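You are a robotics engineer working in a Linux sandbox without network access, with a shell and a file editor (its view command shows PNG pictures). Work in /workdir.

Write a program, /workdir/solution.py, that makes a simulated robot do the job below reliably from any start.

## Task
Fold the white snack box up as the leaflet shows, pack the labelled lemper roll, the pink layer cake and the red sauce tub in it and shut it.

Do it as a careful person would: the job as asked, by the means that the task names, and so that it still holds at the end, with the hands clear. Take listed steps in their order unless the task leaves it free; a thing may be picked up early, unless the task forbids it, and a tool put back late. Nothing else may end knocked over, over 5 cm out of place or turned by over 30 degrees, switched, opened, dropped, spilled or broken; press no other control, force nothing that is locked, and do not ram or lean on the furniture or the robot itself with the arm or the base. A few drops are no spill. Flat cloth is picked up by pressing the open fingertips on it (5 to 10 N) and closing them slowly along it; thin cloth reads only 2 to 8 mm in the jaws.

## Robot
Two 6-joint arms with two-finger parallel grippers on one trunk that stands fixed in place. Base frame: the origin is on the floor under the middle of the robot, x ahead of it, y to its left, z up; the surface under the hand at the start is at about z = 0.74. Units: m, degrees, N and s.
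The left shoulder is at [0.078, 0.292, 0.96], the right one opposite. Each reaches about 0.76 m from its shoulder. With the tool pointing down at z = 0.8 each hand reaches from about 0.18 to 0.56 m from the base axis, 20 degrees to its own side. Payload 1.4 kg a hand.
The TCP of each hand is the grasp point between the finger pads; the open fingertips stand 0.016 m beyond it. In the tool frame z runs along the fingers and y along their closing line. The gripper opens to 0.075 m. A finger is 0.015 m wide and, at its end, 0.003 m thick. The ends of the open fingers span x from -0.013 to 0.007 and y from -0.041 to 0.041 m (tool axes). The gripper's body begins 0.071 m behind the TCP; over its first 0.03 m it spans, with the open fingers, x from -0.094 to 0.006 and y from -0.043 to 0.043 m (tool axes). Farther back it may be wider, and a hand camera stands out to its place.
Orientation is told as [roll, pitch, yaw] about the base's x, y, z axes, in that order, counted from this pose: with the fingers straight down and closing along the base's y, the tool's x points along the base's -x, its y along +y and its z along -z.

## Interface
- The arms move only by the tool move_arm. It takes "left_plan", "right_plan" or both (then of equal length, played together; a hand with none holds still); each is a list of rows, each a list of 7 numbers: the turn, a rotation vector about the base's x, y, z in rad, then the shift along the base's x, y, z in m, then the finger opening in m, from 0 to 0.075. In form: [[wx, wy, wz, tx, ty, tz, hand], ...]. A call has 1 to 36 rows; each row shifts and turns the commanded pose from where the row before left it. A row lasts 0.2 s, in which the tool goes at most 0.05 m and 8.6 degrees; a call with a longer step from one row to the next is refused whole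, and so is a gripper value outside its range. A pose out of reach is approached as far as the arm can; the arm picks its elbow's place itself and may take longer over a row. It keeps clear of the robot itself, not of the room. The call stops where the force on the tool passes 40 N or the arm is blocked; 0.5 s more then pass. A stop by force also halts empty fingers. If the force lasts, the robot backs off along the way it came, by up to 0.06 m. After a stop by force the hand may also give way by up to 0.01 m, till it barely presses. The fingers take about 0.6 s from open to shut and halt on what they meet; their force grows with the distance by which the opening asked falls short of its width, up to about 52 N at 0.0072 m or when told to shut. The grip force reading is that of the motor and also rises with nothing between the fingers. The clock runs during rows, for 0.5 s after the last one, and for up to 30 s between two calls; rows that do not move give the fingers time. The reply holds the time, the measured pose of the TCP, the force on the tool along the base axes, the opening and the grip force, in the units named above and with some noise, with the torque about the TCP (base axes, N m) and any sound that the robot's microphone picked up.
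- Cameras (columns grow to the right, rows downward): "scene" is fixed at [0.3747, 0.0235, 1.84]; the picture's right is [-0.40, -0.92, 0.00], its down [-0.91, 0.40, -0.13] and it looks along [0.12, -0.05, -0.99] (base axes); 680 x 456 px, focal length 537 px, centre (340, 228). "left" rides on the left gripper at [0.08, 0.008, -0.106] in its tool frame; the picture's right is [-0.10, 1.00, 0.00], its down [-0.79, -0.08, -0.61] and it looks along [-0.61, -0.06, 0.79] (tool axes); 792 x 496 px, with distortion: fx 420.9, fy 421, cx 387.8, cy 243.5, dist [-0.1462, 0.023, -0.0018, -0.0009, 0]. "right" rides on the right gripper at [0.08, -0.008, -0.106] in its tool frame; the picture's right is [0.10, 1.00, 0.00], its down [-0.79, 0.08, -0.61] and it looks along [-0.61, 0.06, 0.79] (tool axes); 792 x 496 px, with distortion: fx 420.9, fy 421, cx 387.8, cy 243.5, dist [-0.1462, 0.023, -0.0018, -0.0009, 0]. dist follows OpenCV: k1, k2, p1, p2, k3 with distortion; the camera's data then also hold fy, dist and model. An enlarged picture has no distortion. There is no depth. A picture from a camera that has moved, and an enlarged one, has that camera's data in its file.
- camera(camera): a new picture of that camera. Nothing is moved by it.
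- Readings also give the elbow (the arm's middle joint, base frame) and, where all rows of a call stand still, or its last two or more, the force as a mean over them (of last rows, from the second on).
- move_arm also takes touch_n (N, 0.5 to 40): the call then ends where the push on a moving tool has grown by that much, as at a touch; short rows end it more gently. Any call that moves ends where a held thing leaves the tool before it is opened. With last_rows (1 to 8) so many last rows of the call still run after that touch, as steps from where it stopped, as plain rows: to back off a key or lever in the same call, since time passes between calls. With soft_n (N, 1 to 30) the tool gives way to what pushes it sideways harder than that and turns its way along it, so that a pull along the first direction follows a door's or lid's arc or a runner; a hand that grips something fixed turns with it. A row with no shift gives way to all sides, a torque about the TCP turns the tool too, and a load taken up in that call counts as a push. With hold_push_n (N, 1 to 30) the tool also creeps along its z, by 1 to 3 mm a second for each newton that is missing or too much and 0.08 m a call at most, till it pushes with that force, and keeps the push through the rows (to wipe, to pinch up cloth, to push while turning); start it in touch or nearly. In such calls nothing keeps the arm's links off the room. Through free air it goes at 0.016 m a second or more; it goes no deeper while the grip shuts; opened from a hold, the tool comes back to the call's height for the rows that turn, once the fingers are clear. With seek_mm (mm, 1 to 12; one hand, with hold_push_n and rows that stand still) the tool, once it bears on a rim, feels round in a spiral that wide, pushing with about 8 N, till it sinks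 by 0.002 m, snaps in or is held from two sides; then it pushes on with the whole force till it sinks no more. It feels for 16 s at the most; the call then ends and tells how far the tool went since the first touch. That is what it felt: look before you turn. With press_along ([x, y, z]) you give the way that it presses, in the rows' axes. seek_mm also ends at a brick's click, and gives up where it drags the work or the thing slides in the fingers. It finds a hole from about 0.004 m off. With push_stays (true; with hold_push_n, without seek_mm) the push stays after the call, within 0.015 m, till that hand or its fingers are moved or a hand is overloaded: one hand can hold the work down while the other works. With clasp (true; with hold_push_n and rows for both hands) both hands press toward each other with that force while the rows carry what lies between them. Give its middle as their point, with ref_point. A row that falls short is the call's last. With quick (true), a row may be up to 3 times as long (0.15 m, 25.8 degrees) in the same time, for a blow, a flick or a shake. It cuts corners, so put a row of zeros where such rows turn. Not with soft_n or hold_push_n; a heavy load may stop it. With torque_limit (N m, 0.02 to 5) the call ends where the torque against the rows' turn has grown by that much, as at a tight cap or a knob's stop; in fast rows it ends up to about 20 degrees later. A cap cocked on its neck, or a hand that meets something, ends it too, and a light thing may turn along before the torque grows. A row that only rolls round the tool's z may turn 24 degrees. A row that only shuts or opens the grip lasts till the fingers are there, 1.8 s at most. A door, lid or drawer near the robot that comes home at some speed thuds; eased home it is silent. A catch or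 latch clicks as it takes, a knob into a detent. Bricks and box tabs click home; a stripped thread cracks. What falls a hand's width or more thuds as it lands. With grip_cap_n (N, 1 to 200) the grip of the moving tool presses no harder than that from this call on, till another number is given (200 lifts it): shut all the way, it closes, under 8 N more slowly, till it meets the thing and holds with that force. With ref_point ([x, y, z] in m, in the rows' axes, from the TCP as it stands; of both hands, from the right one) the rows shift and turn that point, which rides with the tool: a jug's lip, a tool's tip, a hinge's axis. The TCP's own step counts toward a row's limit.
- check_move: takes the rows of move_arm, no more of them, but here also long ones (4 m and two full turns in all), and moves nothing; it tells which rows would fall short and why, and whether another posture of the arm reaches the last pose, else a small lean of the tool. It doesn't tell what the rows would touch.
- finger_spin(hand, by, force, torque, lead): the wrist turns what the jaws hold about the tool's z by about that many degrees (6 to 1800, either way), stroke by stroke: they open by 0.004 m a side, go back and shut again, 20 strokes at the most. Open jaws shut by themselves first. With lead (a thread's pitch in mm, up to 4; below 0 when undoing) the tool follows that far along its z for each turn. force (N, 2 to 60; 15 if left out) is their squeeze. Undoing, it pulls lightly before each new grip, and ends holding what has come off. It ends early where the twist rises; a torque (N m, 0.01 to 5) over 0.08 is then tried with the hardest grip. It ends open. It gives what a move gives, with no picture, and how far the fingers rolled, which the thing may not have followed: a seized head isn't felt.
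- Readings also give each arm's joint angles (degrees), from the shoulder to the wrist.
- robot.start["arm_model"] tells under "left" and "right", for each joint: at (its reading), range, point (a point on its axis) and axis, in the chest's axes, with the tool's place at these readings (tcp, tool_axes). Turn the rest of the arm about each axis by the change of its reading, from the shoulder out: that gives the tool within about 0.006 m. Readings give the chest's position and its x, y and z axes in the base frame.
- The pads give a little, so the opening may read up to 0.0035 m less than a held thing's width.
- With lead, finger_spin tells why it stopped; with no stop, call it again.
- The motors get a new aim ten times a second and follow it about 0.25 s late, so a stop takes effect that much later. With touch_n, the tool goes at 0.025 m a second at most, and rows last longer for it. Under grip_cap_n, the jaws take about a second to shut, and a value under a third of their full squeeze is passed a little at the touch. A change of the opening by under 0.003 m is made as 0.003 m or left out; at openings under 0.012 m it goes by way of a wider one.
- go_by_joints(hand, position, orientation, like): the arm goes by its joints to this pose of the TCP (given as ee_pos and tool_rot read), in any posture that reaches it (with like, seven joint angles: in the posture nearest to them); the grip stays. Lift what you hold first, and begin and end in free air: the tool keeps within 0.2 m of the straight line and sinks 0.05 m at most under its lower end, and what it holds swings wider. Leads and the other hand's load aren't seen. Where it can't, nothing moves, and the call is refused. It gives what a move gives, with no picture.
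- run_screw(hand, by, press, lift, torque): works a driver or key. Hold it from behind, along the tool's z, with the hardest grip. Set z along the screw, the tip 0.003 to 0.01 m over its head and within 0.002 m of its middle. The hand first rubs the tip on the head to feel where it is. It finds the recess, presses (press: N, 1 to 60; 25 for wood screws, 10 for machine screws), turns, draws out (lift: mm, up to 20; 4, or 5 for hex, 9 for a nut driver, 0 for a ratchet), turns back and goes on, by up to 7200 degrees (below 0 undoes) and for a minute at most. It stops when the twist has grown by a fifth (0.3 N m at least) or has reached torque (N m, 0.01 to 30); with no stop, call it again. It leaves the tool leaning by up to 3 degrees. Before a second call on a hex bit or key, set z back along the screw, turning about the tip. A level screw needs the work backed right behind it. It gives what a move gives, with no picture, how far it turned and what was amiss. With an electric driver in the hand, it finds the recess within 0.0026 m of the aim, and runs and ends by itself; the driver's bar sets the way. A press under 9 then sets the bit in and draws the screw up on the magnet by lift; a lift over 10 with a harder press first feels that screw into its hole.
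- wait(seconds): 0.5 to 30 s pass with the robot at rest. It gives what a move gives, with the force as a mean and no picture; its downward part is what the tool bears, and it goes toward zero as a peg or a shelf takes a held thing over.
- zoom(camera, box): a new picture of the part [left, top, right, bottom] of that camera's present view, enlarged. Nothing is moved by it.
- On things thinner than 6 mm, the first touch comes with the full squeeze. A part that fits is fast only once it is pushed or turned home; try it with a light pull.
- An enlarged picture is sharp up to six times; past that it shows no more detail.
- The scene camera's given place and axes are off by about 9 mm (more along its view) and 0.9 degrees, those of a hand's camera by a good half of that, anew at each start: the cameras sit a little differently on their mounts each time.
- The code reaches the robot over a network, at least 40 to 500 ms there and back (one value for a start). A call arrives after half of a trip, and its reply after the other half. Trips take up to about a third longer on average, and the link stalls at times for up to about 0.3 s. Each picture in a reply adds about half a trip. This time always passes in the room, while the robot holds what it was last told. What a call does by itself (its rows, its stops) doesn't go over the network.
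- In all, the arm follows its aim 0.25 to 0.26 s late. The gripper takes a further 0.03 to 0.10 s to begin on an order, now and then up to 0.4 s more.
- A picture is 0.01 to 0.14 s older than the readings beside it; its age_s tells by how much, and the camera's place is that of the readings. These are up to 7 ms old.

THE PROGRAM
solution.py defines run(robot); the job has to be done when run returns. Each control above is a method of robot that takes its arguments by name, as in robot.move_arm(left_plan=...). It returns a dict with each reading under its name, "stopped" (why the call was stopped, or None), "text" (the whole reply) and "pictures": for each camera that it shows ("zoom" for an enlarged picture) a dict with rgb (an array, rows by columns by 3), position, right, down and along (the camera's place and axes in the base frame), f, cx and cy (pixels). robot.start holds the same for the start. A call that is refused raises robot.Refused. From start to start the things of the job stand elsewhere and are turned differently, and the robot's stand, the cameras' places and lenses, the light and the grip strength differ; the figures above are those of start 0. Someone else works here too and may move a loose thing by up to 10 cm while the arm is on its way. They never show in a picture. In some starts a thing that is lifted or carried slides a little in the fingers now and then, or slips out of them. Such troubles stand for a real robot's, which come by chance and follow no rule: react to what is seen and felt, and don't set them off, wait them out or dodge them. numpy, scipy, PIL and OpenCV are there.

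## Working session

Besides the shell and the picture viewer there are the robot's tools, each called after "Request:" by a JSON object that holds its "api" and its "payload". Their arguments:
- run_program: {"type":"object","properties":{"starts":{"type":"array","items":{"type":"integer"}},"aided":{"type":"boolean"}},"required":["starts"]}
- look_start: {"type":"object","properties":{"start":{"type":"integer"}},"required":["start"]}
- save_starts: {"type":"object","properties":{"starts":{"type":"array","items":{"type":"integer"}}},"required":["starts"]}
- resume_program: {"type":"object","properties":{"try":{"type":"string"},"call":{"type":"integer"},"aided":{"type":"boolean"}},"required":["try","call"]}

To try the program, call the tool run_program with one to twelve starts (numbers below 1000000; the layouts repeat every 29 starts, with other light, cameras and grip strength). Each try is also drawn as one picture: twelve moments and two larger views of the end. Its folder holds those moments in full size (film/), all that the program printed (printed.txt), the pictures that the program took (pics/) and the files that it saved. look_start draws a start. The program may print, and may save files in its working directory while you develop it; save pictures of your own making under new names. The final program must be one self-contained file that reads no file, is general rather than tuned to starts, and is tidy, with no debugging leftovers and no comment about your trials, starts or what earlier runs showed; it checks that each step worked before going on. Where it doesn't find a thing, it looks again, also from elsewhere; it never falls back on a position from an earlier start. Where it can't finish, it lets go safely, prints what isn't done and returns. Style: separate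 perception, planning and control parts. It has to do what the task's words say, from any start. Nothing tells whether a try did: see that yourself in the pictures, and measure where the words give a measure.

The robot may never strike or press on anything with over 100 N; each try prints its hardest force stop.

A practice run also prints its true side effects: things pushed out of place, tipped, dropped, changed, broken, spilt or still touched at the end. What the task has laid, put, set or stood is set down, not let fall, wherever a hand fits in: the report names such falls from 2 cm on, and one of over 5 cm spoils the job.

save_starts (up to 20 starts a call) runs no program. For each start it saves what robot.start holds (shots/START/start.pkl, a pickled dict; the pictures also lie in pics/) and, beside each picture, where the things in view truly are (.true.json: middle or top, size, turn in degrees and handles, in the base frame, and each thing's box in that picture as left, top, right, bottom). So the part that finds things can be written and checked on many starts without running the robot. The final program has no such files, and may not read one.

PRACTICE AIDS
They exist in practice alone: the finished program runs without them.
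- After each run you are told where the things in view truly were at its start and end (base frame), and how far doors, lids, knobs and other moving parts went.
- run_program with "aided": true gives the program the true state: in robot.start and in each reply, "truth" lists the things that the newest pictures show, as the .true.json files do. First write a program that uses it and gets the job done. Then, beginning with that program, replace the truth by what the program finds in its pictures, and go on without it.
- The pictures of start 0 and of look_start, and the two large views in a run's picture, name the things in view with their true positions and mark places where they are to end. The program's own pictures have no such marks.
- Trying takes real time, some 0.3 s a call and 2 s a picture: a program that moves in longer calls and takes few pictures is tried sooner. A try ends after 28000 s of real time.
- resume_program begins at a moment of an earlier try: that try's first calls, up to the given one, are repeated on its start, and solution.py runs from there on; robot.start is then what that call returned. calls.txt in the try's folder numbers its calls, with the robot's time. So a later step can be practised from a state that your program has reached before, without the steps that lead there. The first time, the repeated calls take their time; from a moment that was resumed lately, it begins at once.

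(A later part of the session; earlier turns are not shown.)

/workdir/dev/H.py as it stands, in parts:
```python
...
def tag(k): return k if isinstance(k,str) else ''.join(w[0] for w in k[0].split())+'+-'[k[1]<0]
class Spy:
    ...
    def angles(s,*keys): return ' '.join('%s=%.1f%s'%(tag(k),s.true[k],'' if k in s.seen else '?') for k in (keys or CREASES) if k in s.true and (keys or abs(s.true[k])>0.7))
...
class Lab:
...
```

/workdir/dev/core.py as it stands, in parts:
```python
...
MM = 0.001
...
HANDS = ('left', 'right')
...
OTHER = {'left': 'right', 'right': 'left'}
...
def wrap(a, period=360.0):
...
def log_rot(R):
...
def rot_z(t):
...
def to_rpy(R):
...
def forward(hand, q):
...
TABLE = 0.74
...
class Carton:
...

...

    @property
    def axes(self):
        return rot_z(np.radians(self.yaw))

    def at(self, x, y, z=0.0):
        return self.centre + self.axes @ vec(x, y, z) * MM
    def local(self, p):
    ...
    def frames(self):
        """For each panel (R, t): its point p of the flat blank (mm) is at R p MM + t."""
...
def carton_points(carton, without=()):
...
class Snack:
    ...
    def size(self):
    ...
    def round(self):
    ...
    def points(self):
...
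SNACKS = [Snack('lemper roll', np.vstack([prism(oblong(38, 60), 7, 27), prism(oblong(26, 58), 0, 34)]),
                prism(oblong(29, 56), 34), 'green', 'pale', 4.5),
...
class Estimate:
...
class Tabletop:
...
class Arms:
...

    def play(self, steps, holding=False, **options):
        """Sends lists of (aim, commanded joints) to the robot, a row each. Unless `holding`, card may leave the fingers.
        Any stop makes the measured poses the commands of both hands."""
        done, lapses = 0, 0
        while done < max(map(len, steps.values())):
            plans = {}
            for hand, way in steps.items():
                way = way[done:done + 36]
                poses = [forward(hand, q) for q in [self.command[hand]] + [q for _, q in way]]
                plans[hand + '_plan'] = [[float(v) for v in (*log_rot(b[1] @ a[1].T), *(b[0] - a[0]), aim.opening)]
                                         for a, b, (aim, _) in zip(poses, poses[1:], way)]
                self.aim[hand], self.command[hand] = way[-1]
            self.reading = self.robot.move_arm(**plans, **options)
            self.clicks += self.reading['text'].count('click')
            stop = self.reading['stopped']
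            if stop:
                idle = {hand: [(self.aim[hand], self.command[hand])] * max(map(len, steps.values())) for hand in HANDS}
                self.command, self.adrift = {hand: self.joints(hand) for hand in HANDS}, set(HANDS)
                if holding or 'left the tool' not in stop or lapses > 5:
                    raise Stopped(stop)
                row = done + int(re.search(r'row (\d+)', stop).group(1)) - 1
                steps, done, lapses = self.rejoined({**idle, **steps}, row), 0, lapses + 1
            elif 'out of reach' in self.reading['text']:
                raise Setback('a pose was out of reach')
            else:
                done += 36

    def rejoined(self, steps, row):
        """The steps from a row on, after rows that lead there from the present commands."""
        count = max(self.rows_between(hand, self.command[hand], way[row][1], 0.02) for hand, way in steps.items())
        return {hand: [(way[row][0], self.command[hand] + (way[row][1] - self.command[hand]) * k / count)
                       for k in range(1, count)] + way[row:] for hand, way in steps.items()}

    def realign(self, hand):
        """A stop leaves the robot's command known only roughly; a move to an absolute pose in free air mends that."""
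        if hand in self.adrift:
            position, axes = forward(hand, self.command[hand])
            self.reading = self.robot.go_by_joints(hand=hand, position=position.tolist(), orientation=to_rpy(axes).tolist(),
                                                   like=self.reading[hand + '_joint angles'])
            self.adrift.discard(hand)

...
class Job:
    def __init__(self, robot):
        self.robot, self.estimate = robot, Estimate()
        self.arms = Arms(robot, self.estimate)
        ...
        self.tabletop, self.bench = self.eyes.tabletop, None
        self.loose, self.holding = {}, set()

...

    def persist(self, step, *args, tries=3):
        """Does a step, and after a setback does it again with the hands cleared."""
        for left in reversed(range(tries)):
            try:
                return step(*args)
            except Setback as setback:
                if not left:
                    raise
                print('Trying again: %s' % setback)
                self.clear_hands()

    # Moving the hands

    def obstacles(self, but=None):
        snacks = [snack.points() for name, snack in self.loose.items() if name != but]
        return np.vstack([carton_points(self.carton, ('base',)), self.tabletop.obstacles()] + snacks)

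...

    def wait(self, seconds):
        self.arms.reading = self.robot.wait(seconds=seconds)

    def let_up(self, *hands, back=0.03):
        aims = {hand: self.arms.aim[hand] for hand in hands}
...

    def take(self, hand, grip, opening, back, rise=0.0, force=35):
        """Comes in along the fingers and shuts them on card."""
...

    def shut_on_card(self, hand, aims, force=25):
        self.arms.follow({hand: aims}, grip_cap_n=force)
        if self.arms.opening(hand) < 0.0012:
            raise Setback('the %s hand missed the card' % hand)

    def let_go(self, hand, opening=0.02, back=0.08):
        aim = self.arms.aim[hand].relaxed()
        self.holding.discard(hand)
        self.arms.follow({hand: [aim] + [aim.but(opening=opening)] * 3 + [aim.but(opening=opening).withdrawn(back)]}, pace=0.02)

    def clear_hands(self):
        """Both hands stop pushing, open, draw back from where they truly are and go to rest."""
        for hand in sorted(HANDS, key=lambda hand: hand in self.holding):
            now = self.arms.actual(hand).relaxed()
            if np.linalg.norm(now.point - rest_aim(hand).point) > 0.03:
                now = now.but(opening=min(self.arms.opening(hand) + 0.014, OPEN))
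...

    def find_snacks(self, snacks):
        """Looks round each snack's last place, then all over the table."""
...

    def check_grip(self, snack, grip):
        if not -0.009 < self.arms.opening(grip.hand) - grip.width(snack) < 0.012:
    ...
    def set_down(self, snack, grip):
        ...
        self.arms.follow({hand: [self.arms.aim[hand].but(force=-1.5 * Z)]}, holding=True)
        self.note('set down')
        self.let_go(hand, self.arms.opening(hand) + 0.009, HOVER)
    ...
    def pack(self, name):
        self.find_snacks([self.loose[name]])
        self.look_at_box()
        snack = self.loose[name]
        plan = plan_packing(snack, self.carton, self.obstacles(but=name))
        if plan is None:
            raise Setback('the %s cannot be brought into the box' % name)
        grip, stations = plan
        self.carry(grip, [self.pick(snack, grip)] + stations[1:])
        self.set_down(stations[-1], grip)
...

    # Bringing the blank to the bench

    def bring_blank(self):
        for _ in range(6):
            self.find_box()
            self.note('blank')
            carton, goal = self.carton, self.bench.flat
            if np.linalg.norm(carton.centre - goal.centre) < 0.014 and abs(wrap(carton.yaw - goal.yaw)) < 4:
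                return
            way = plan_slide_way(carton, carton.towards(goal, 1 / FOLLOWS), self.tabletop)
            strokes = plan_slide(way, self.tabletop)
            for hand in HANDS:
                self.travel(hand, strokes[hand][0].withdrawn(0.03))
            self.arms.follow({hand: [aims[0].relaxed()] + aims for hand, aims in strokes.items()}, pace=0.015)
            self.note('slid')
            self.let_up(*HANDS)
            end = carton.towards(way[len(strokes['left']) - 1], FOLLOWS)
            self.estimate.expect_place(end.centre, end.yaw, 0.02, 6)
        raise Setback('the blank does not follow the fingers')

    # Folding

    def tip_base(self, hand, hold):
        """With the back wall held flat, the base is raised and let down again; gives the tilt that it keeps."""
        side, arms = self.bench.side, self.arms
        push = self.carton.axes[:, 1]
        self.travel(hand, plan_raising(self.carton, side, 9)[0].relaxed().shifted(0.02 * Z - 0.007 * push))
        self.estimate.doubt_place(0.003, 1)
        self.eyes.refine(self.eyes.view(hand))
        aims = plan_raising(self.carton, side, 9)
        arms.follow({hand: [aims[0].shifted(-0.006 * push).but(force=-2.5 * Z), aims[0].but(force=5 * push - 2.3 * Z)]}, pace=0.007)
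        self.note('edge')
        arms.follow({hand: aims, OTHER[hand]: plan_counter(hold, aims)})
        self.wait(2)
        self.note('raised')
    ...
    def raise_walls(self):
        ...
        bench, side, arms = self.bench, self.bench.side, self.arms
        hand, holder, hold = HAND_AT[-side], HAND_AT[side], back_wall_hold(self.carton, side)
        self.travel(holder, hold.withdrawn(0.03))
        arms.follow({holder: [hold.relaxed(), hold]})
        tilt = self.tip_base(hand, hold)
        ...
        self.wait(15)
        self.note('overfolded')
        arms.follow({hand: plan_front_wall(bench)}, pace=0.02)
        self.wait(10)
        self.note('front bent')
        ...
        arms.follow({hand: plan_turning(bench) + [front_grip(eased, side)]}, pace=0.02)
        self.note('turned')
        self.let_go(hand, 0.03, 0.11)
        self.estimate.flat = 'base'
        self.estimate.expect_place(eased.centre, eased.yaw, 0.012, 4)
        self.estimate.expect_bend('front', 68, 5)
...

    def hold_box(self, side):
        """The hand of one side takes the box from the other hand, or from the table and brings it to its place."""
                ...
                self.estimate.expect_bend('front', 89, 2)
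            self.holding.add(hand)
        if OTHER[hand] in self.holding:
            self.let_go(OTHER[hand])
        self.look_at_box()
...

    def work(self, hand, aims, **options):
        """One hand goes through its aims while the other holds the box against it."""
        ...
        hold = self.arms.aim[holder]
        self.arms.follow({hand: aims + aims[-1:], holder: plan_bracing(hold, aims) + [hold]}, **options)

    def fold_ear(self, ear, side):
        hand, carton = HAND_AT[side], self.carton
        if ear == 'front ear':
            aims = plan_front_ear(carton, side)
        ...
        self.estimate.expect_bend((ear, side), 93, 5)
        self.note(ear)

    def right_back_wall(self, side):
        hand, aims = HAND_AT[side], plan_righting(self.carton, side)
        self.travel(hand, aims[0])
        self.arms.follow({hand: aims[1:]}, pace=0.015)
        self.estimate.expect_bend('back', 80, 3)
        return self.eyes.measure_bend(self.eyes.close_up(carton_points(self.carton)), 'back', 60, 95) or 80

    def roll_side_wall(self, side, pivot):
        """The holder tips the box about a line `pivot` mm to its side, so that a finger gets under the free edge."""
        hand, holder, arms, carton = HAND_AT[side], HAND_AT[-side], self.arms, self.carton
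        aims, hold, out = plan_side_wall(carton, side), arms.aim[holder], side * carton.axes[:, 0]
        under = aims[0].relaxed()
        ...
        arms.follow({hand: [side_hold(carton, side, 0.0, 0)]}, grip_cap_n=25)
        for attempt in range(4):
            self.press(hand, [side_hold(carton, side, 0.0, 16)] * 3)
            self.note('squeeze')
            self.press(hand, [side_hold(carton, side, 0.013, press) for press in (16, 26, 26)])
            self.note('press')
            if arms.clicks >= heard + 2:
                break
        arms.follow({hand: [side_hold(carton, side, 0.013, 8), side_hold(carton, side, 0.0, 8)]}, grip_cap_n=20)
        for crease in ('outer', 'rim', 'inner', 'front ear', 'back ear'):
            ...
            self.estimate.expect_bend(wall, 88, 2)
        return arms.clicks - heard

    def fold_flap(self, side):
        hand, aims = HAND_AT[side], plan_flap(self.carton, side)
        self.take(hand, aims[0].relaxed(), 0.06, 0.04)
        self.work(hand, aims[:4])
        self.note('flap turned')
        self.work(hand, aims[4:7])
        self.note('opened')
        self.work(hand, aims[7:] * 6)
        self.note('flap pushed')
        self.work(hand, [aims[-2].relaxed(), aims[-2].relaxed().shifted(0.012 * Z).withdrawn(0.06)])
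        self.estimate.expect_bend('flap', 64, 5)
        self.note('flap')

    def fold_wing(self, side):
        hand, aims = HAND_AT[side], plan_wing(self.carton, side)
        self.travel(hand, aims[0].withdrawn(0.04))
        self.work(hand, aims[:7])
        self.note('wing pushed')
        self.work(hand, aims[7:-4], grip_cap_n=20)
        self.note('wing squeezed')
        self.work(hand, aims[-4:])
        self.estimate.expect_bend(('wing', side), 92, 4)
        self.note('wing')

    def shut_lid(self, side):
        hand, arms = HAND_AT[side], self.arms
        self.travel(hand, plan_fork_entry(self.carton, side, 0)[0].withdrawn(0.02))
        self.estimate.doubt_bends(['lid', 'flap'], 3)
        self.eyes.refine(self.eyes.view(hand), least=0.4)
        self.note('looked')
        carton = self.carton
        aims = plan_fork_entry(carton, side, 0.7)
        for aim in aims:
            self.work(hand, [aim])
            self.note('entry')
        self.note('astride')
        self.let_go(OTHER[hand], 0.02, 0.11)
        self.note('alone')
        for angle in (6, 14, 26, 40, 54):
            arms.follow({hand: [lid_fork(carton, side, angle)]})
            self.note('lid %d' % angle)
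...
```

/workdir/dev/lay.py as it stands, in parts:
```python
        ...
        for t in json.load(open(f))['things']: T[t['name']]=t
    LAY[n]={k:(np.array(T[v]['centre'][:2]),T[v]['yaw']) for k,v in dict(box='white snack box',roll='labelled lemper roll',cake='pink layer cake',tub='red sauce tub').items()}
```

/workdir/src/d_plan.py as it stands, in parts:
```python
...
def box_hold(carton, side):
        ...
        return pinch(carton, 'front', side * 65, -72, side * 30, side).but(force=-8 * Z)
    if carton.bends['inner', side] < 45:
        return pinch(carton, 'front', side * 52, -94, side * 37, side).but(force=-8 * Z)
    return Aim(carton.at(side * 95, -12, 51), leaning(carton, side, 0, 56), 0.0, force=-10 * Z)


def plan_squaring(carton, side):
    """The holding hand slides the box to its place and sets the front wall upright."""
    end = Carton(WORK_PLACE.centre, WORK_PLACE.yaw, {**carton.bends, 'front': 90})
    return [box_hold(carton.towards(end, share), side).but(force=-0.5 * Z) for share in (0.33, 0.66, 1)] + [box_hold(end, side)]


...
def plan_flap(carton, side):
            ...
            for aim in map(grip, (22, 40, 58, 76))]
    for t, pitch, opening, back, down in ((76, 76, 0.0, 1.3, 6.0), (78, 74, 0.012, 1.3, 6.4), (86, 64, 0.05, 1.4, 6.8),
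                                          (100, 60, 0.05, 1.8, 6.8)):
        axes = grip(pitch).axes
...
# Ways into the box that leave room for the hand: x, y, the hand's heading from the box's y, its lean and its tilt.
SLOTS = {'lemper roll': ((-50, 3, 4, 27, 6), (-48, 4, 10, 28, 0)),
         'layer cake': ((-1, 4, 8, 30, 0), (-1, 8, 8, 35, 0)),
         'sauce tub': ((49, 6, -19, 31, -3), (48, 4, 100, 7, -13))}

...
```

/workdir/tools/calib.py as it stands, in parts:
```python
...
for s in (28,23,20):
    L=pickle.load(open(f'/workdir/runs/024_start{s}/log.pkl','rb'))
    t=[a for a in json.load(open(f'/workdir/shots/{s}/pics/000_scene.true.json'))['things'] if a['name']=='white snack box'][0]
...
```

```bash
cd /workdir && python3 - <<'E'
def sub(f,a,b,n=1):
    s=open(f).read(); assert s.count(a)==n,(f,a,s.count(a)); open(f,'w').write(s.replace(a,b))
def between(f,a,b,new):
    s=open(f).read(); i=s.index(a); j=s.index(b,i) if b else len(s); open(f,'w').write(s[:i]+new+s[j:])
m='src/b_model.py'; d='src/d_plan.py'; e='src/e_control.py'; g='src/g_job.py'
sub(m,'''    @property
    def axes(self):
        return rot_z(np.radians(self.yaw))

    def at(self, x, y, z=0.0):''','''    def near(self, other, shift, twist):
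        return np.linalg.norm(self.centre - other.centre) < shift and abs(wrap(self.yaw - other.yaw)) < twist

    @property
    def axes(self):
        return rot_z(np.radians(self.yaw))

    def at(self, x, y, z=0.0):''')
sub(d,'''    for t, pitch, opening, back, down in ((76, 76, 0.0, 1.3, 6.0), (78, 74, 0.012, 1.3, 6.4), (86, 64, 0.05, 1.4, 6.8),
                                          (100, 60, 0.05, 1.8, 6.8)):''','''    for t, pitch, opening, back, down in ((76, 76, 0.0, 1.3, 5.2), (80, 74, 0.012, 1.4, 5.4), (92, 70, 0.03, 1.9, 5.4),
                                          (108, 66, 0.03, 2.6, 5.2)):''')
sub(d,'''    if carton.bends['inner', side] < 45:
        return pinch(carton, 'front', side * 52, -94, side * 37, side).but(force=-8 * Z)
    return Aim(''','''    if carton.bends['inner', side] < 45:
        return pinch(carton, 'front', side * 52, -94, side * 37, side).but(force=-8 * Z)
    if not carton.near(WORK_PLACE, 0.03, 9):
        return pinch(carton, 'front', side * 30, -98, side * 25, side).but(force=-8 * Z)
    return Aim(''')
sub(d,'''    return [box_hold(carton.towards(end, share), side).but(force=-0.5 * Z) for share in (0.33, 0.66, 1)] + [box_hold(end, side)]
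''','''    hold = box_hold(carton, side)
    aims = [carried(hold, carton, carton.towards(end, share), 'front') for share in (0.33, 0.66, 1)]
    return [aim.but(force=-0.5 * Z) for aim in aims] + aims[-1:]
''')
sub(d,'''def plan_squaring(''','''def carried(aim, start, end, panel):
    """The aim that goes along with a panel from one state of the carton to another."""
    (R0, t0), (R1, t1) = start.frames()[panel], end.frames()[panel]
    return aim.but(point=R1 @ R0.T @ (aim.point - t0) + t1, axes=R1 @ R0.T @ aim.axes)


def plan_squaring(''')
between(e,'    def play(','    def rejoined(','''    def play(self, steps, holding=False, **options):
        """Sends lists of (aim, commanded joints) to the robot, a row each. Unless `holding`, card may leave the fingers.
        Any stop makes the measured poses the commands of both hands."""
        done, lapses = 0, 0
        while done < max(map(len, steps.values())):
            ways = {hand: way[done:done + 36] for hand, way in steps.items()}
            self.ask(self.robot.move_arm, **{hand + '_plan': self.rows(hand, way) for hand, way in ways.items()}, **options)
            for hand, way in ways.items():
                self.aim[hand], self.command[hand] = way[-1]
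            self.clicks += self.reading['text'].count('click')
            stop = self.reading['stopped']
            if stop:
                idle = {hand: [(self.aim[hand], self.command[hand])] * max(map(len, steps.values())) for hand in HANDS}
                self.command, self.adrift = {hand: self.joints(hand) for hand in HANDS}, set(HANDS)
                if holding or 'left the tool' not in stop or lapses > 5:
                    raise Stopped(stop)
                row = done + int(re.search(r'row (\\d+)', stop).group(1)) - 1
                steps, done, lapses = self.rejoined({**idle, **steps}, row), 0, lapses + 1
            elif 'out of reach' in self.reading['text']:
                self.adrift.update(steps)
                raise Setback('a pose was out of reach')
            else:
                done += 36

    def rows(self, hand, way):
        poses = [forward(hand, q) for q in [self.command[hand]] + [q for _, q in way]]
        return [[float(v) for v in (*log_rot(b[1] @ a[1].T), *(b[0] - a[0]), aim.opening)]
                for a, b, (aim, _) in zip(poses, poses[1:], way)]

    def ask(self, control, **arguments):
        try:
            self.reading = control(**arguments)
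        except self.robot.Refused as refusal:
            raise Setback('the robot refused a move (%s)' % refusal)

    def wait(self, seconds):
        self.ask(self.robot.wait, seconds=seconds)

''')
sub(e,'''            self.reading = self.robot.go_by_joints(hand=hand, position=position.tolist(), orientation=to_rpy(axes).tolist(),
                                                   like=self.reading[hand + '_joint angles'])
''','''            self.ask(self.robot.go_by_joints, hand=hand, position=position.tolist(), orientation=to_rpy(axes).tolist(),
                     like=self.reading[hand + '_joint angles'])
''')
sub(g,'''    def wait(self, seconds):
        self.arms.reading = self.robot.wait(seconds=seconds)

''','')
s=open(g).read().replace('self.wait(','arms.wait(').replace("self.robot, self.estimate = robot, Estimate()","self.estimate = Estimate()"); open(g,'w').write(s)
sub(g,"self.loose, self.holding = {}, set()","self.loose, self.packed, self.holding = {}, {}, set()")
between(g,'    def take(','    def shut_on_card','''    def take(self, hand, grip, opening, back, rise=0.0):
        """Comes in along the fingers and shuts them on card."""
        self.travel(hand, grip.but(opening=opening).withdrawn(back).shifted(rise * Z))
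        if not self.holding:
            self.confirm_box()
        self.arms.follow({hand: [grip.relaxed().but(opening=opening)]}, pace=0.02)
        self.shut_on_card(hand, [grip.relaxed(), grip], 35)

''')
between(g,'    def shut_on_card','    def clear_hands','''    def shut_on_card(self, hand, aims, force=25):
        self.arms.follow({hand: aims}, grip_cap_n=force)
        self.check_card(hand)

    def check_card(self, hand):
        if self.arms.opening(hand) < 0.0012:
            raise Setback('the %s hand does not have the card' % hand)

    def let_go(self, hand, opening=0.02, back=0.06, rise=0.015):
        aim = self.arms.aim[hand].relaxed()
        opened = aim.but(opening=opening)
        self.holding.discard(hand)
        self.arms.follow({hand: [aim] + [opened] * 3 + [opened.withdrawn(back).shifted(rise * Z)]}, pace=0.02)

''')
sub(g,'''    def find_snacks(self, snacks):''','''    def confirm_box(self):
        """Makes sure that the box, which no hand holds, has stayed in its place."""
        planned = self.carton
        self.look_at_box(0.003, 1)
        if not self.carton.near(planned, 0.007, 3) or any(self.arms.aim[hand].point[2] > 9 for hand in HANDS):
            raise Setback('the box is not where it was')

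    def check_bend(self, crease, least, most):
        """Measures a crease; one that the view doesn't show is taken to be as expected."""
        angle = self.eyes.measure_bend(self.eyes.box_view(), crease, 0, most)
        self.note('measured %s %s' % (crease, angle))
        if angle is not None and angle < least:
            raise Setback('a panel has sprung back to %.0f degrees' % angle)

    def find_snacks(self, snacks):''')
sub(g,'''        planned = self.carton
        self.look_at_box(0.003, 1)
        if not self.carton.near(planned, 0.007, 3) or any(self.arms.aim[hand].point[2] > 9 for hand in HANDS):
''','''        planned = self.carton
        self.estimate.doubt_place(0.003, 1)
        if not (self.eyes.refine(self.eyes.box_view(), least=0.42) and self.carton.near(planned, 0.007, 3)):
''')
between(g,'    def check_grip(','    # Bringing the blank','''    def has(self, snack, grip):
        return -0.009 < self.arms.opening(grip.hand) - grip.width(snack) < 0.012

    def check_grip(self, snack, grip):
        if not self.has(snack, grip):
            raise Setback('the %s is not in the fingers' % snack.name)

    def carry(self, grip, stations):
        aims = [aim.but(opening=0.0) for _, aim in grip.carry(stations)]
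        self.arms.follow({grip.hand: aims}, pace=0.015, holding=True)
        self.check_grip(stations[0], grip)

    def set_down(self, grip):
        hand = grip.hand
        self.arms.follow({hand: [self.arms.aim[hand].but(force=-1.5 * Z)]}, holding=True)
        self.note('set down')
        self.let_go(hand, self.arms.opening(hand) + 0.009, HOVER, 0)

    def put_back(self, grip, stations):
        """After a setback a snack that is still in the fingers goes back the way it came."""
        if self.has(stations[0], grip):
            way, now = grip.carry(stations), self.arms.actual(grip.hand).relaxed()
            reached = int(np.argmin([np.linalg.norm(aim.point - now.point) for _, aim in way]))
            self.arms.aim[grip.hand] = now
            self.carry(grip, [snack for snack, _ in way[reached::-1]] + stations[:1])
            self.set_down(grip)

    def move(self, grip, stations, check=None):
        """Picks a snack and takes it through its stations; `check` is called before the last four."""
        stations = [self.pick(stations[0], grip)] + stations[1:]
        try:
            if check:
                self.carry(grip, stations[:-4])
                check()
            self.carry(grip, stations[-5:])
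        except Setback:
            self.note('trouble')
            self.put_back(grip, stations)
            raise
        self.set_down(grip)

    def park(self, name):
        """Moves a snack that is in the way, or that could not be packed as it stands."""
        self.find_snacks([self.loose[name]])
        snack, obstacles = self.loose[name], self.obstacles(but=name)
        swept = swept_points(self.carton, self.bench, self.tabletop)
        if crowding(snack.foot, swept, []) > 0.008 or not any(packing_grips(snack, obstacles)):
            self.move_aside(snack, swept)

    def move_aside(self, snack, swept):
        others = [other for other in self.loose.values() if other is not snack]
        plan = plan_parking(snack, others, swept, self.tabletop, self.obstacles(but=snack.name))
        if plan is None:
            raise Setback('the %s cannot be moved aside' % snack.name)
        self.move(*plan)
        self.loose[snack.name] = plan[1][-1]

    def make_room(self):
        for snack in SNACKS:
            self.persist(self.park, snack.name)

    def lies_in_box(self, snack):
        """Whether the scene camera shows a snack within the walls; if so it counts as packed."""
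        seen, score = self.eyes.spot(self.eyes.box_view(), snack.at(TABLE * Z + 3 * MM * Z, 0))
        self.note('snacks in box %.2f %s' % (score, seen and self.carton.local(seen.foot)))
        if score > 0.25 and (abs(self.carton.local(seen.foot))[:2] < (85, 55)).all():
            self.packed[snack.name] = seen
            self.loose.pop(snack.name)
        return snack.name in self.packed

    def pack(self, name):
        self.look_at_box()
        if self.lies_in_box(self.loose[name]):
            return
        if not self.carton.near(WORK_PLACE, 0.03, 9):
            self.fetch_box()
        self.find_snacks([self.loose[name]])
        plan = plan_packing(self.loose[name], self.carton, self.obstacles(but=name))
        if plan is None:
            self.move_aside(self.loose[name], carton_points(self.carton))
            raise Setback('the %s could not be packed from where it was' % name)
        self.move(*plan, self.confirm_box)
        self.retire(plan[0].hand)
        if not self.lies_in_box(self.loose[name]):
            raise Setback('the %s is not to be seen in the box' % name)

''')
between(g,'    def bring_blank(','    # Folding','''    def bring_blank(self):
        for _ in range(8):
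            self.find_box()
            self.note('blank')
            carton, goal = self.carton, self.bench.flat
            if carton.near(goal, 0.014, 4):
                return
            way = plan_slide_way(carton, carton.towards(goal, 1 / FOLLOWS), self.tabletop)
            strokes = plan_slide(way, self.tabletop)
            for hand in HANDS:
                self.travel(hand, strokes[hand][0].withdrawn(0.03))
            self.confirm_box()
            self.arms.follow({hand: [aims[0].relaxed()] + aims for hand, aims in strokes.items()}, pace=0.015)
            self.note('slid')
            self.let_up(*HANDS)
            end = carton.towards(way[len(strokes['left']) - 1], FOLLOWS)
            self.estimate.expect_place(end.centre, end.yaw, 0.02, 6)
        raise Setback('the blank does not follow the fingers')

    def lay_out(self):
        """Leaves the flat blank at its place on the bench, with room round it."""
        self.find_box()
        self.make_room()
        if not self.carton.near(self.bench.flat, 0.014, 4):
            self.bring_blank()
            self.make_room()
        self.calibrate(5)
        self.look_at_box()

''')
sub(g,'''        hand, holder, hold = HAND_AT[-side], HAND_AT[side], back_wall_hold(self.carton, side)
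        self.travel(holder, hold.withdrawn(0.03))
''','''        self.look_at_box()
        if not self.carton.near(bench.flat, 0.025, 7):
            self.lay_out()
        hand, holder, hold = HAND_AT[-side], HAND_AT[side], back_wall_hold(self.carton, side)
        self.travel(holder, hold.withdrawn(0.03))
        self.confirm_box()
''')
sub(g,'''        self.note('overfolded')
''','''        self.note('overfolded')
        self.check_card(hand)
''')
sub(g,'''        self.note('turned')
        self.let_go(hand, 0.03, 0.11)
''','''        self.note('turned')
        self.check_card(hand)
        self.let_go(hand, 0.03, 0.11, 0)
''')
between(g,'    def hold_box(','    def work(','''    def take_box(self, side):
        """A hand takes the box, which no hand holds, and brings it to its place."""
        self.look_at_box()
        self.take(HAND_AT[side], box_hold(self.carton, side).relaxed(), 0.03, 0.055, 0.015)
        self.arms.follow({HAND_AT[side]: plan_squaring(self.carton, side)}, pace=0.015)
        self.estimate.expect_place(WORK_PLACE.centre, WORK_PLACE.yaw, 0.006, 2)
        self.estimate.expect_bend('front', 89, 2)
        self.holding.add(HAND_AT[side])

    def fetch_box(self):
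        """Brings the walled box back to its place from wherever it has got to."""
        side = -1 if self.carton.centre[1] > 0 else 1
        self.take_box(side)
        self.let_go(HAND_AT[side])
        self.retire(HAND_AT[side])
        self.look_at_box()

    def hold_box(self, side):
        """The hand of one side comes to hold the box, and the other hand is free."""
        hand = HAND_AT[side]
        if not self.holding:
            self.look_at_box()
            if self.carton.bends['inner', side] > 45 and not self.carton.near(WORK_PLACE, 0.03, 9):
                self.fetch_box()
            self.take_box(side)
        elif hand not in self.holding:
            self.take(hand, box_hold(self.carton, side), 0.026, 0.055, 0.015)
            self.holding.add(hand)
        if OTHER[hand] in self.holding:
            self.let_go(OTHER[hand])
        self.look_at_box()

    def release_box(self):
        for hand in sorted(self.holding):
            self.let_go(hand)
        self.retire(*HANDS)

''')
sub(g,'''        self.arms.follow({hand: aims + aims[-1:], holder: plan_bracing(hold, aims) + [hold]}, **options)
''','''        self.arms.follow({hand: aims + aims[-1:], holder: plan_bracing(hold, aims) + [hold]}, **options)
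        self.check_card(holder)
''')
sub(g,'''    def fold_ear(self, ear, side):
        hand, carton''','''    def fold_ear(self, ear, side):
        self.hold_box(-side)
        hand, carton''')
sub(g,'''        self.note(ear)
''','''        self.note(ear)
        self.check_bend((ear, side), 60, 125)
''')
sub(g,'''        self.arms.follow({hand: aims[1:]}, pace=0.015)
        self.estimate.expect_bend('back', 80, 3)
        return self.eyes.measure_bend(self.eyes.close_up(carton_points(self.carton)), 'back', 60, 95) or 80
''','''        self.arms.follow({hand: aims[1:]}, pace=0.015)
        self.estimate.expect_bend('back', 80, 3)
        self.eyes.measure_bend(self.eyes.box_view(), 'back', 60, 95)
''')
sub(g,'''    def right_back_wall(self, side):
''','''    def right_back_wall(self, side):
        self.hold_box(-side)
''')
sub(g,'''    def roll_side_wall(self, side, pivot):
        """The holder tips the box about a line `pivot` mm to its side, so that a finger gets under the free edge."""
        hand, holder, arms, carton = HAND_AT[side], HAND_AT[-side], self.arms, self.carton
''','''    def roll_side_wall(self, side):
        """The holder tips the box about a line on its own side, so that a finger gets under the free edge."""
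        self.hold_box(-side)
        hand, holder, arms, carton = HAND_AT[side], HAND_AT[-side], self.arms, self.carton
        pivot = 98 if carton.bends['inner', -side] > 45 else 150
''')
sub(g,'''        for attempt in range(4):
            self.press(hand, [side_hold(carton, side, 0.0, 16)] * 3)
            self.note('squeeze')
            self.press(hand, [side_hold(carton, side, 0.013, press) for press in (16, 26, 26)])
            self.note('press')
            if arms.clicks >= heard + 2:
                break
''','''        for _ in range(5):
            clicked = arms.clicks >= heard + 2
            self.press(hand, [side_hold(carton, side, 0.0, 16)] * 3)
            self.press(hand, [side_hold(carton, side, 0.013, press) for press in (16, 26, 26)])
            self.note('press')
            if clicked:
                break
        if arms.clicks == heard:
            raise Setback('the tabs of a side wall did not click home')
''')
sub(g,'''        return arms.clicks - heard
''','''        self.holding.add(hand)
        self.note('clicks %d' % (arms.clicks - heard))
''')
between(g,'    def fold_flap(',None,'''    def fold_flap(self, side):
        self.hold_box(-side)
        hand, aims = HAND_AT[side], plan_flap(self.carton, side)
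        self.take(hand, aims[0].relaxed(), 0.06, 0.04)
        self.work(hand, aims[:4])
        self.note('flap turned')
        self.work(hand, aims[4:] + aims[-1:] * 5, pace=0.008)
        self.note('flap pushed')
        self.work(hand, [aims[-2].relaxed(), aims[-2].relaxed().shifted(0.02 * Z).withdrawn(0.06)])
        self.estimate.expect_bend('flap', 60, 5)
        self.check_bend('flap', 40, 100)

    def fold_wing(self, side):
        self.hold_box(-side)
        hand, aims = HAND_AT[side], plan_wing(self.carton, side)
        self.travel(hand, aims[0].withdrawn(0.04))
        self.work(hand, aims[:7])
        self.note('wing pushed')
        self.work(hand, aims[7:-4], grip_cap_n=20)
        self.note('wing squeezed')
        self.work(hand, aims[-4:])
        self.estimate.expect_bend(('wing', side), 90, 4)
        self.check_bend(('wing', side), 65, 120)

    def set_fork(self, side):
        """The fingers get astride the flap's crease, with the flap folded far enough to pass the front wall."""
        hand = HAND_AT[side]
        for lead in (0.7, 1.4, 0.0):
            self.travel(hand, plan_fork_entry(self.carton, side, 0)[0].withdrawn(0.02))
            self.estimate.doubt_bends(['lid', 'flap'], 3)
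            self.eyes.refine(self.eyes.view(hand), least=0.4)
            self.note('looked')
            aims = plan_fork_entry(self.carton, side, lead)
            self.work(hand, aims)
            self.note('astride')
            now = self.arms.actual(hand)
            if abs(now.point[2] - aims[-1].point[2] + 0.004) < 0.016:
                return
            self.work(hand, [now.relaxed().but(opening=0.068), aims[0]])
        raise Setback('the flap did not go between the fingers')

    def shut_lid(self, side):
        self.hold_box(-side)
        self.set_fork(side)
        hand, arms, carton, angle = HAND_AT[side], self.arms, self.carton, 54
        self.let_go(OTHER[hand])
        self.retire(OTHER[hand])
        arms.follow({hand: [lid_fork(carton, side, t) for t in (6, 14, 26, 40, angle)]})
        self.note('lid %d' % angle)
        for _ in range(6):
            now = arms.actual(hand)
            spare = (now.point[2] - abs(now.axes[2, 1]) * FORK / 2 - TABLE) / MM - 77
            if spare < 3:
                break
            angle += np.clip(spare / 2, 2, 8)
            arms.follow({hand: [lid_fork(carton, side, angle)]})
            self.note('lid %d' % angle)
        aims = plan_shutting(carton, side, 70)
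        arms.follow({hand: aims})
        self.note('shutting')
        arms.wait(7)
        arms.follow({hand: [aims[-1].relaxed(), aims[-1].relaxed().shifted(0.08 * Z)]})
        self.retire(hand)
        for crease in ('lid', 'flap'):
            self.estimate.expect_bend(crease, 90, 2)
        self.look_at_box(0.012, 3)
        self.check_bend('lid', 80, 92)


def job_steps(job):
    """The steps in the leaflet's order. The ears are folded first on the side whose wall is rolled in last."""
    def first():
        return -job.bench.side

    return ([('find the box and the snacks', job.survey), ('lay the blank out', job.lay_out),
             ('raise the front and back walls', job.raise_walls)]
            + [('fold a %s in' % ear, lambda ear=ear, sign=sign: job.fold_ear(ear, sign * first()))
               for sign in (1, -1) for ear in ('back ear', 'front ear')]
            + [('set the back wall upright', lambda: job.right_back_wall(-first())),
               ('roll the first side wall in', lambda: job.roll_side_wall(-first())),
               ('roll the second side wall in', lambda: job.roll_side_wall(first())), ('let the box go', job.release_box)]
            + [('pack the %s' % snack.name, lambda snack=snack: job.pack(snack.name)) for snack in SNACKS]
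            + [('bend the tuck flap', lambda: job.fold_flap(1)), ('bend the right wing', lambda: job.fold_wing(1)),
               ('bend the left wing', lambda: job.fold_wing(-1)), ('shut the lid', lambda: job.shut_lid(-1))])


def run(robot):
    job = Job(robot)
    steps = job_steps(job)
    for index, (_, step) in enumerate(steps):
        try:
            job.persist(step)
        except Setback as setback:
            print('Stopped, for %s. Not done: %s.' % (setback, '; '.join(name for name, _ in steps[index:])))
            return
    print('The box is folded, packed and shut.')
''')
between(g,'    def persist(','    # Moving the hands','''    def persist(self, step, *args, tries=3):
        """Does a step; after a setback clears the hands and does it again."""
        for left in reversed(range(tries)):
            try:
                return step(*args)
            except Setback as setback:
                self.note('setback: %s' % setback)
                self.clear_hands()
                if not left:
                    raise
                print('Trying again, for %s.' % setback)

''')
sub(g,"        snacks = [snack.points() for name, snack in self.loose.items() if name != but]\n","        snacks = [snack.points() for name, snack in self.loose.items() if name != but]\n")
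E
cat > dev/R.py <<'E'
"""step runner with logging for the whole pipeline"""
import pickle,sys,time,os,traceback,contextlib,glob
from H import *
SN={'lemper roll':'labelled lemper roll','layer cake':'pink layer cake','sauce tub':'red sauce tub'}
class Run:
    def __init__(s,robot,mark=None):
        if mark:
            m=pickle.load(open('/workdir/runs/'+mark+'.pkl','rb')); s.spy=Spy(robot,m['n'],m['start'],m['true'],m['box']); s.spy.things=m['things']; s.J=m['J']
            s.J.arms.robot=s.J.eyes.robot=s.spy
        else:
            s.spy=Spy(robot); s.J=Job(s.spy)
        s.A,s.E,s.I=s.J.arms,s.J.estimate,s.J.eyes; s.last=dict(s.spy.true); s.k=0; s.said={}; s.hook()
    def hook(s):
        s.J.note=s.note
        def refine(view,*a,**k):
            f=Eyes.refine(s.I,view,*a,**k); s.k+=1
            g=f or s.E.fit_carton(view,s.E.robot_cover(view),s.E.x,a[0] if a else NEAR_SEARCH)
            print('[%d%s %s%s]'%(s.k,view.camera[0],g and '%.2f w%d'%(g.score,g.weight.sum()),'' if f else ' REJECTED'),end=''); Image.fromarray(draw_fit(view,g,s.E.robot_cover(view))).save('fit%02d.jpg'%s.k); return f
        s.I.refine=refine
    def mark(s,name):
        J=s.J; J.arms.robot=J.eyes.robot=None; del J.note,s.I.refine
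        pickle.dump(dict(n=s.spy.n,start=s.spy.start,true=s.spy.true,box=s.spy.box,things=s.spy.things,J=J),open('%s.pkl'%name,'wb'))
        J.arms.robot=J.eyes.robot=s.spy; s.hook(); print('MARK',name,'call',s.spy.n,'t=%.0f'%getattr(s.spy,'time',0))
    def note(s,text):
        C=s.E.carton()
        if text.startswith('setback'): print('!!',' < '.join('%s:%d'%(x.name,x.lineno) for x in traceback.extract_tb(sys.exc_info()[2])[:0:-1]))
        if text.startswith('measured'):
            k=eval(text[9:text.rindex(' ')]) if '(' in text else text.split()[1]; v=text.split()[-1]; text='measured %s %s true %s'%(tag(k),v[:4],s.spy.angles(k))
        if not text.startswith(('snacks','seen','gripped','set down','trouble')): Lab.note(s,text)
        else:
            print('#%d %s'%(s.spy.n,text),end='')
            for n,k in {**s.J.loose,**s.J.packed}.items():
                t=s.spy.things.get(SN[n]); key=(tuple(k.foot),t and tuple(t['centre'])); same=s.said.get(n)==key; s.said[n]=key
                if t and not same: print(' %s at %s err(%.0f,%.0f,%.0f) z%.0f tilt%s'%(n[-4:],(np.array(t['centre'][:2])*1e3).round().astype(int),*((k.foot-t['centre'])[:2]*1e3),0 if k.round else wrap(k.yaw-t['yaw'],180),(t['centre'][2]-TABLE-k.size[2]/2)*1e3,t.get('tilt')),end='')
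            print(' open',[round(s.A.opening(h)*1e3,1) for h in HANDS])
        if text=='looked':
            bad=['%s %.0f/%.0f'%(tag(k),C.bends[k],v) for k,v in s.spy.true.items() if abs(C.bends[k]-v)>5 and k in s.spy.seen]
            if bad: print('      est/true',', '.join(bad))
def main(robot,last=99,mark=None):
    """mark='075/13': go on after step 13 of run 075 at this start"""
    with open('log.txt','w',buffering=1) as f, contextlib.redirect_stdout(f):
        R=Run(robot,mark and mark.replace('/','_start%s/'%os.getcwd().split('start')[-1])); first=int(mark.split('/')[1])+1 if mark else 0; res='ok'
        for i,(name,step) in list(enumerate(job_steps(R.J)))[first:last+1]:
            print('==',i,name)
            try: R.J.persist(step); R.mark(i)
            except Exception as e:
                print('!!',' < '.join('%s:%d'%(x.name,x.lineno) for x in traceback.extract_tb(e.__traceback__)[:1:-1]),repr(e)); res='FAILED in %d %s at call %d: %r'%(i,name,R.spy.n,e); R.I.view('scene'); R.note('failed'); break
            if i==0: T=R.J.tabletop; print('side',R.J.bench.side); m=np.dstack([T.bare*90+(T.extent>0)*60,(T.extent>0)*100,T.covered*80]).astype(np.uint8); m[T.cells(T.fixtures)]=255; Image.fromarray(m[::-1,::-1]).save('map.png')
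        R.I.view('scene'); print('END',res,'|',R.spy.angles())
    print(res,'| setbacks',open('log.txt').read().count('setback:'),'|',R.spy.angles(*[k for k in ('lid','flap') if k in R.spy.true]))
E
cat > tools/brief.py <<'E'
"""brief.py RUN: setbacks, notes and results of a batch"""
import sys,glob,re
for f in sorted(glob.glob('/workdir/runs/%s_*/log.txt'%sys.argv[1])):
    print('=====',f.split('/')[-2]); step=''
    for l in open(f):
        l=re.sub(r'\[\d+[slr] [\d.]+ w\d+\]','',l.rstrip())
        if l.startswith('=='): step=l[3:5]
        if 'NOTE' in l and re.search(r'heard: (click|thud)(, click)*\.?$|left the tool|arrived',l) and 'thud' not in l: continue
        if re.search(r'!!|setback|NOTE|END|trouble'+''.join('|'+a for a in sys.argv[2:]),l): print(step,l[:230])
E
python3 tools/build.py; python3 -m pyflakes dev/core.py 2>&1 | head; cat > solution.py <<'E'
import sys,os; sys.path.insert(0,'/workdir/dev')
from R import *
def run(robot):
    main(robot)
E
python3 -c "
import sys; sys.path.insert(0,'/workdir/dev'); import R"; grep -n "def wait\|self.robot" src/g_job.py
```

```text
python3.13: No module named pyflakes
163:        first = [self.eyes.wrap(self.robot.start['pictures'][hand], hand) for hand in HANDS]
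```

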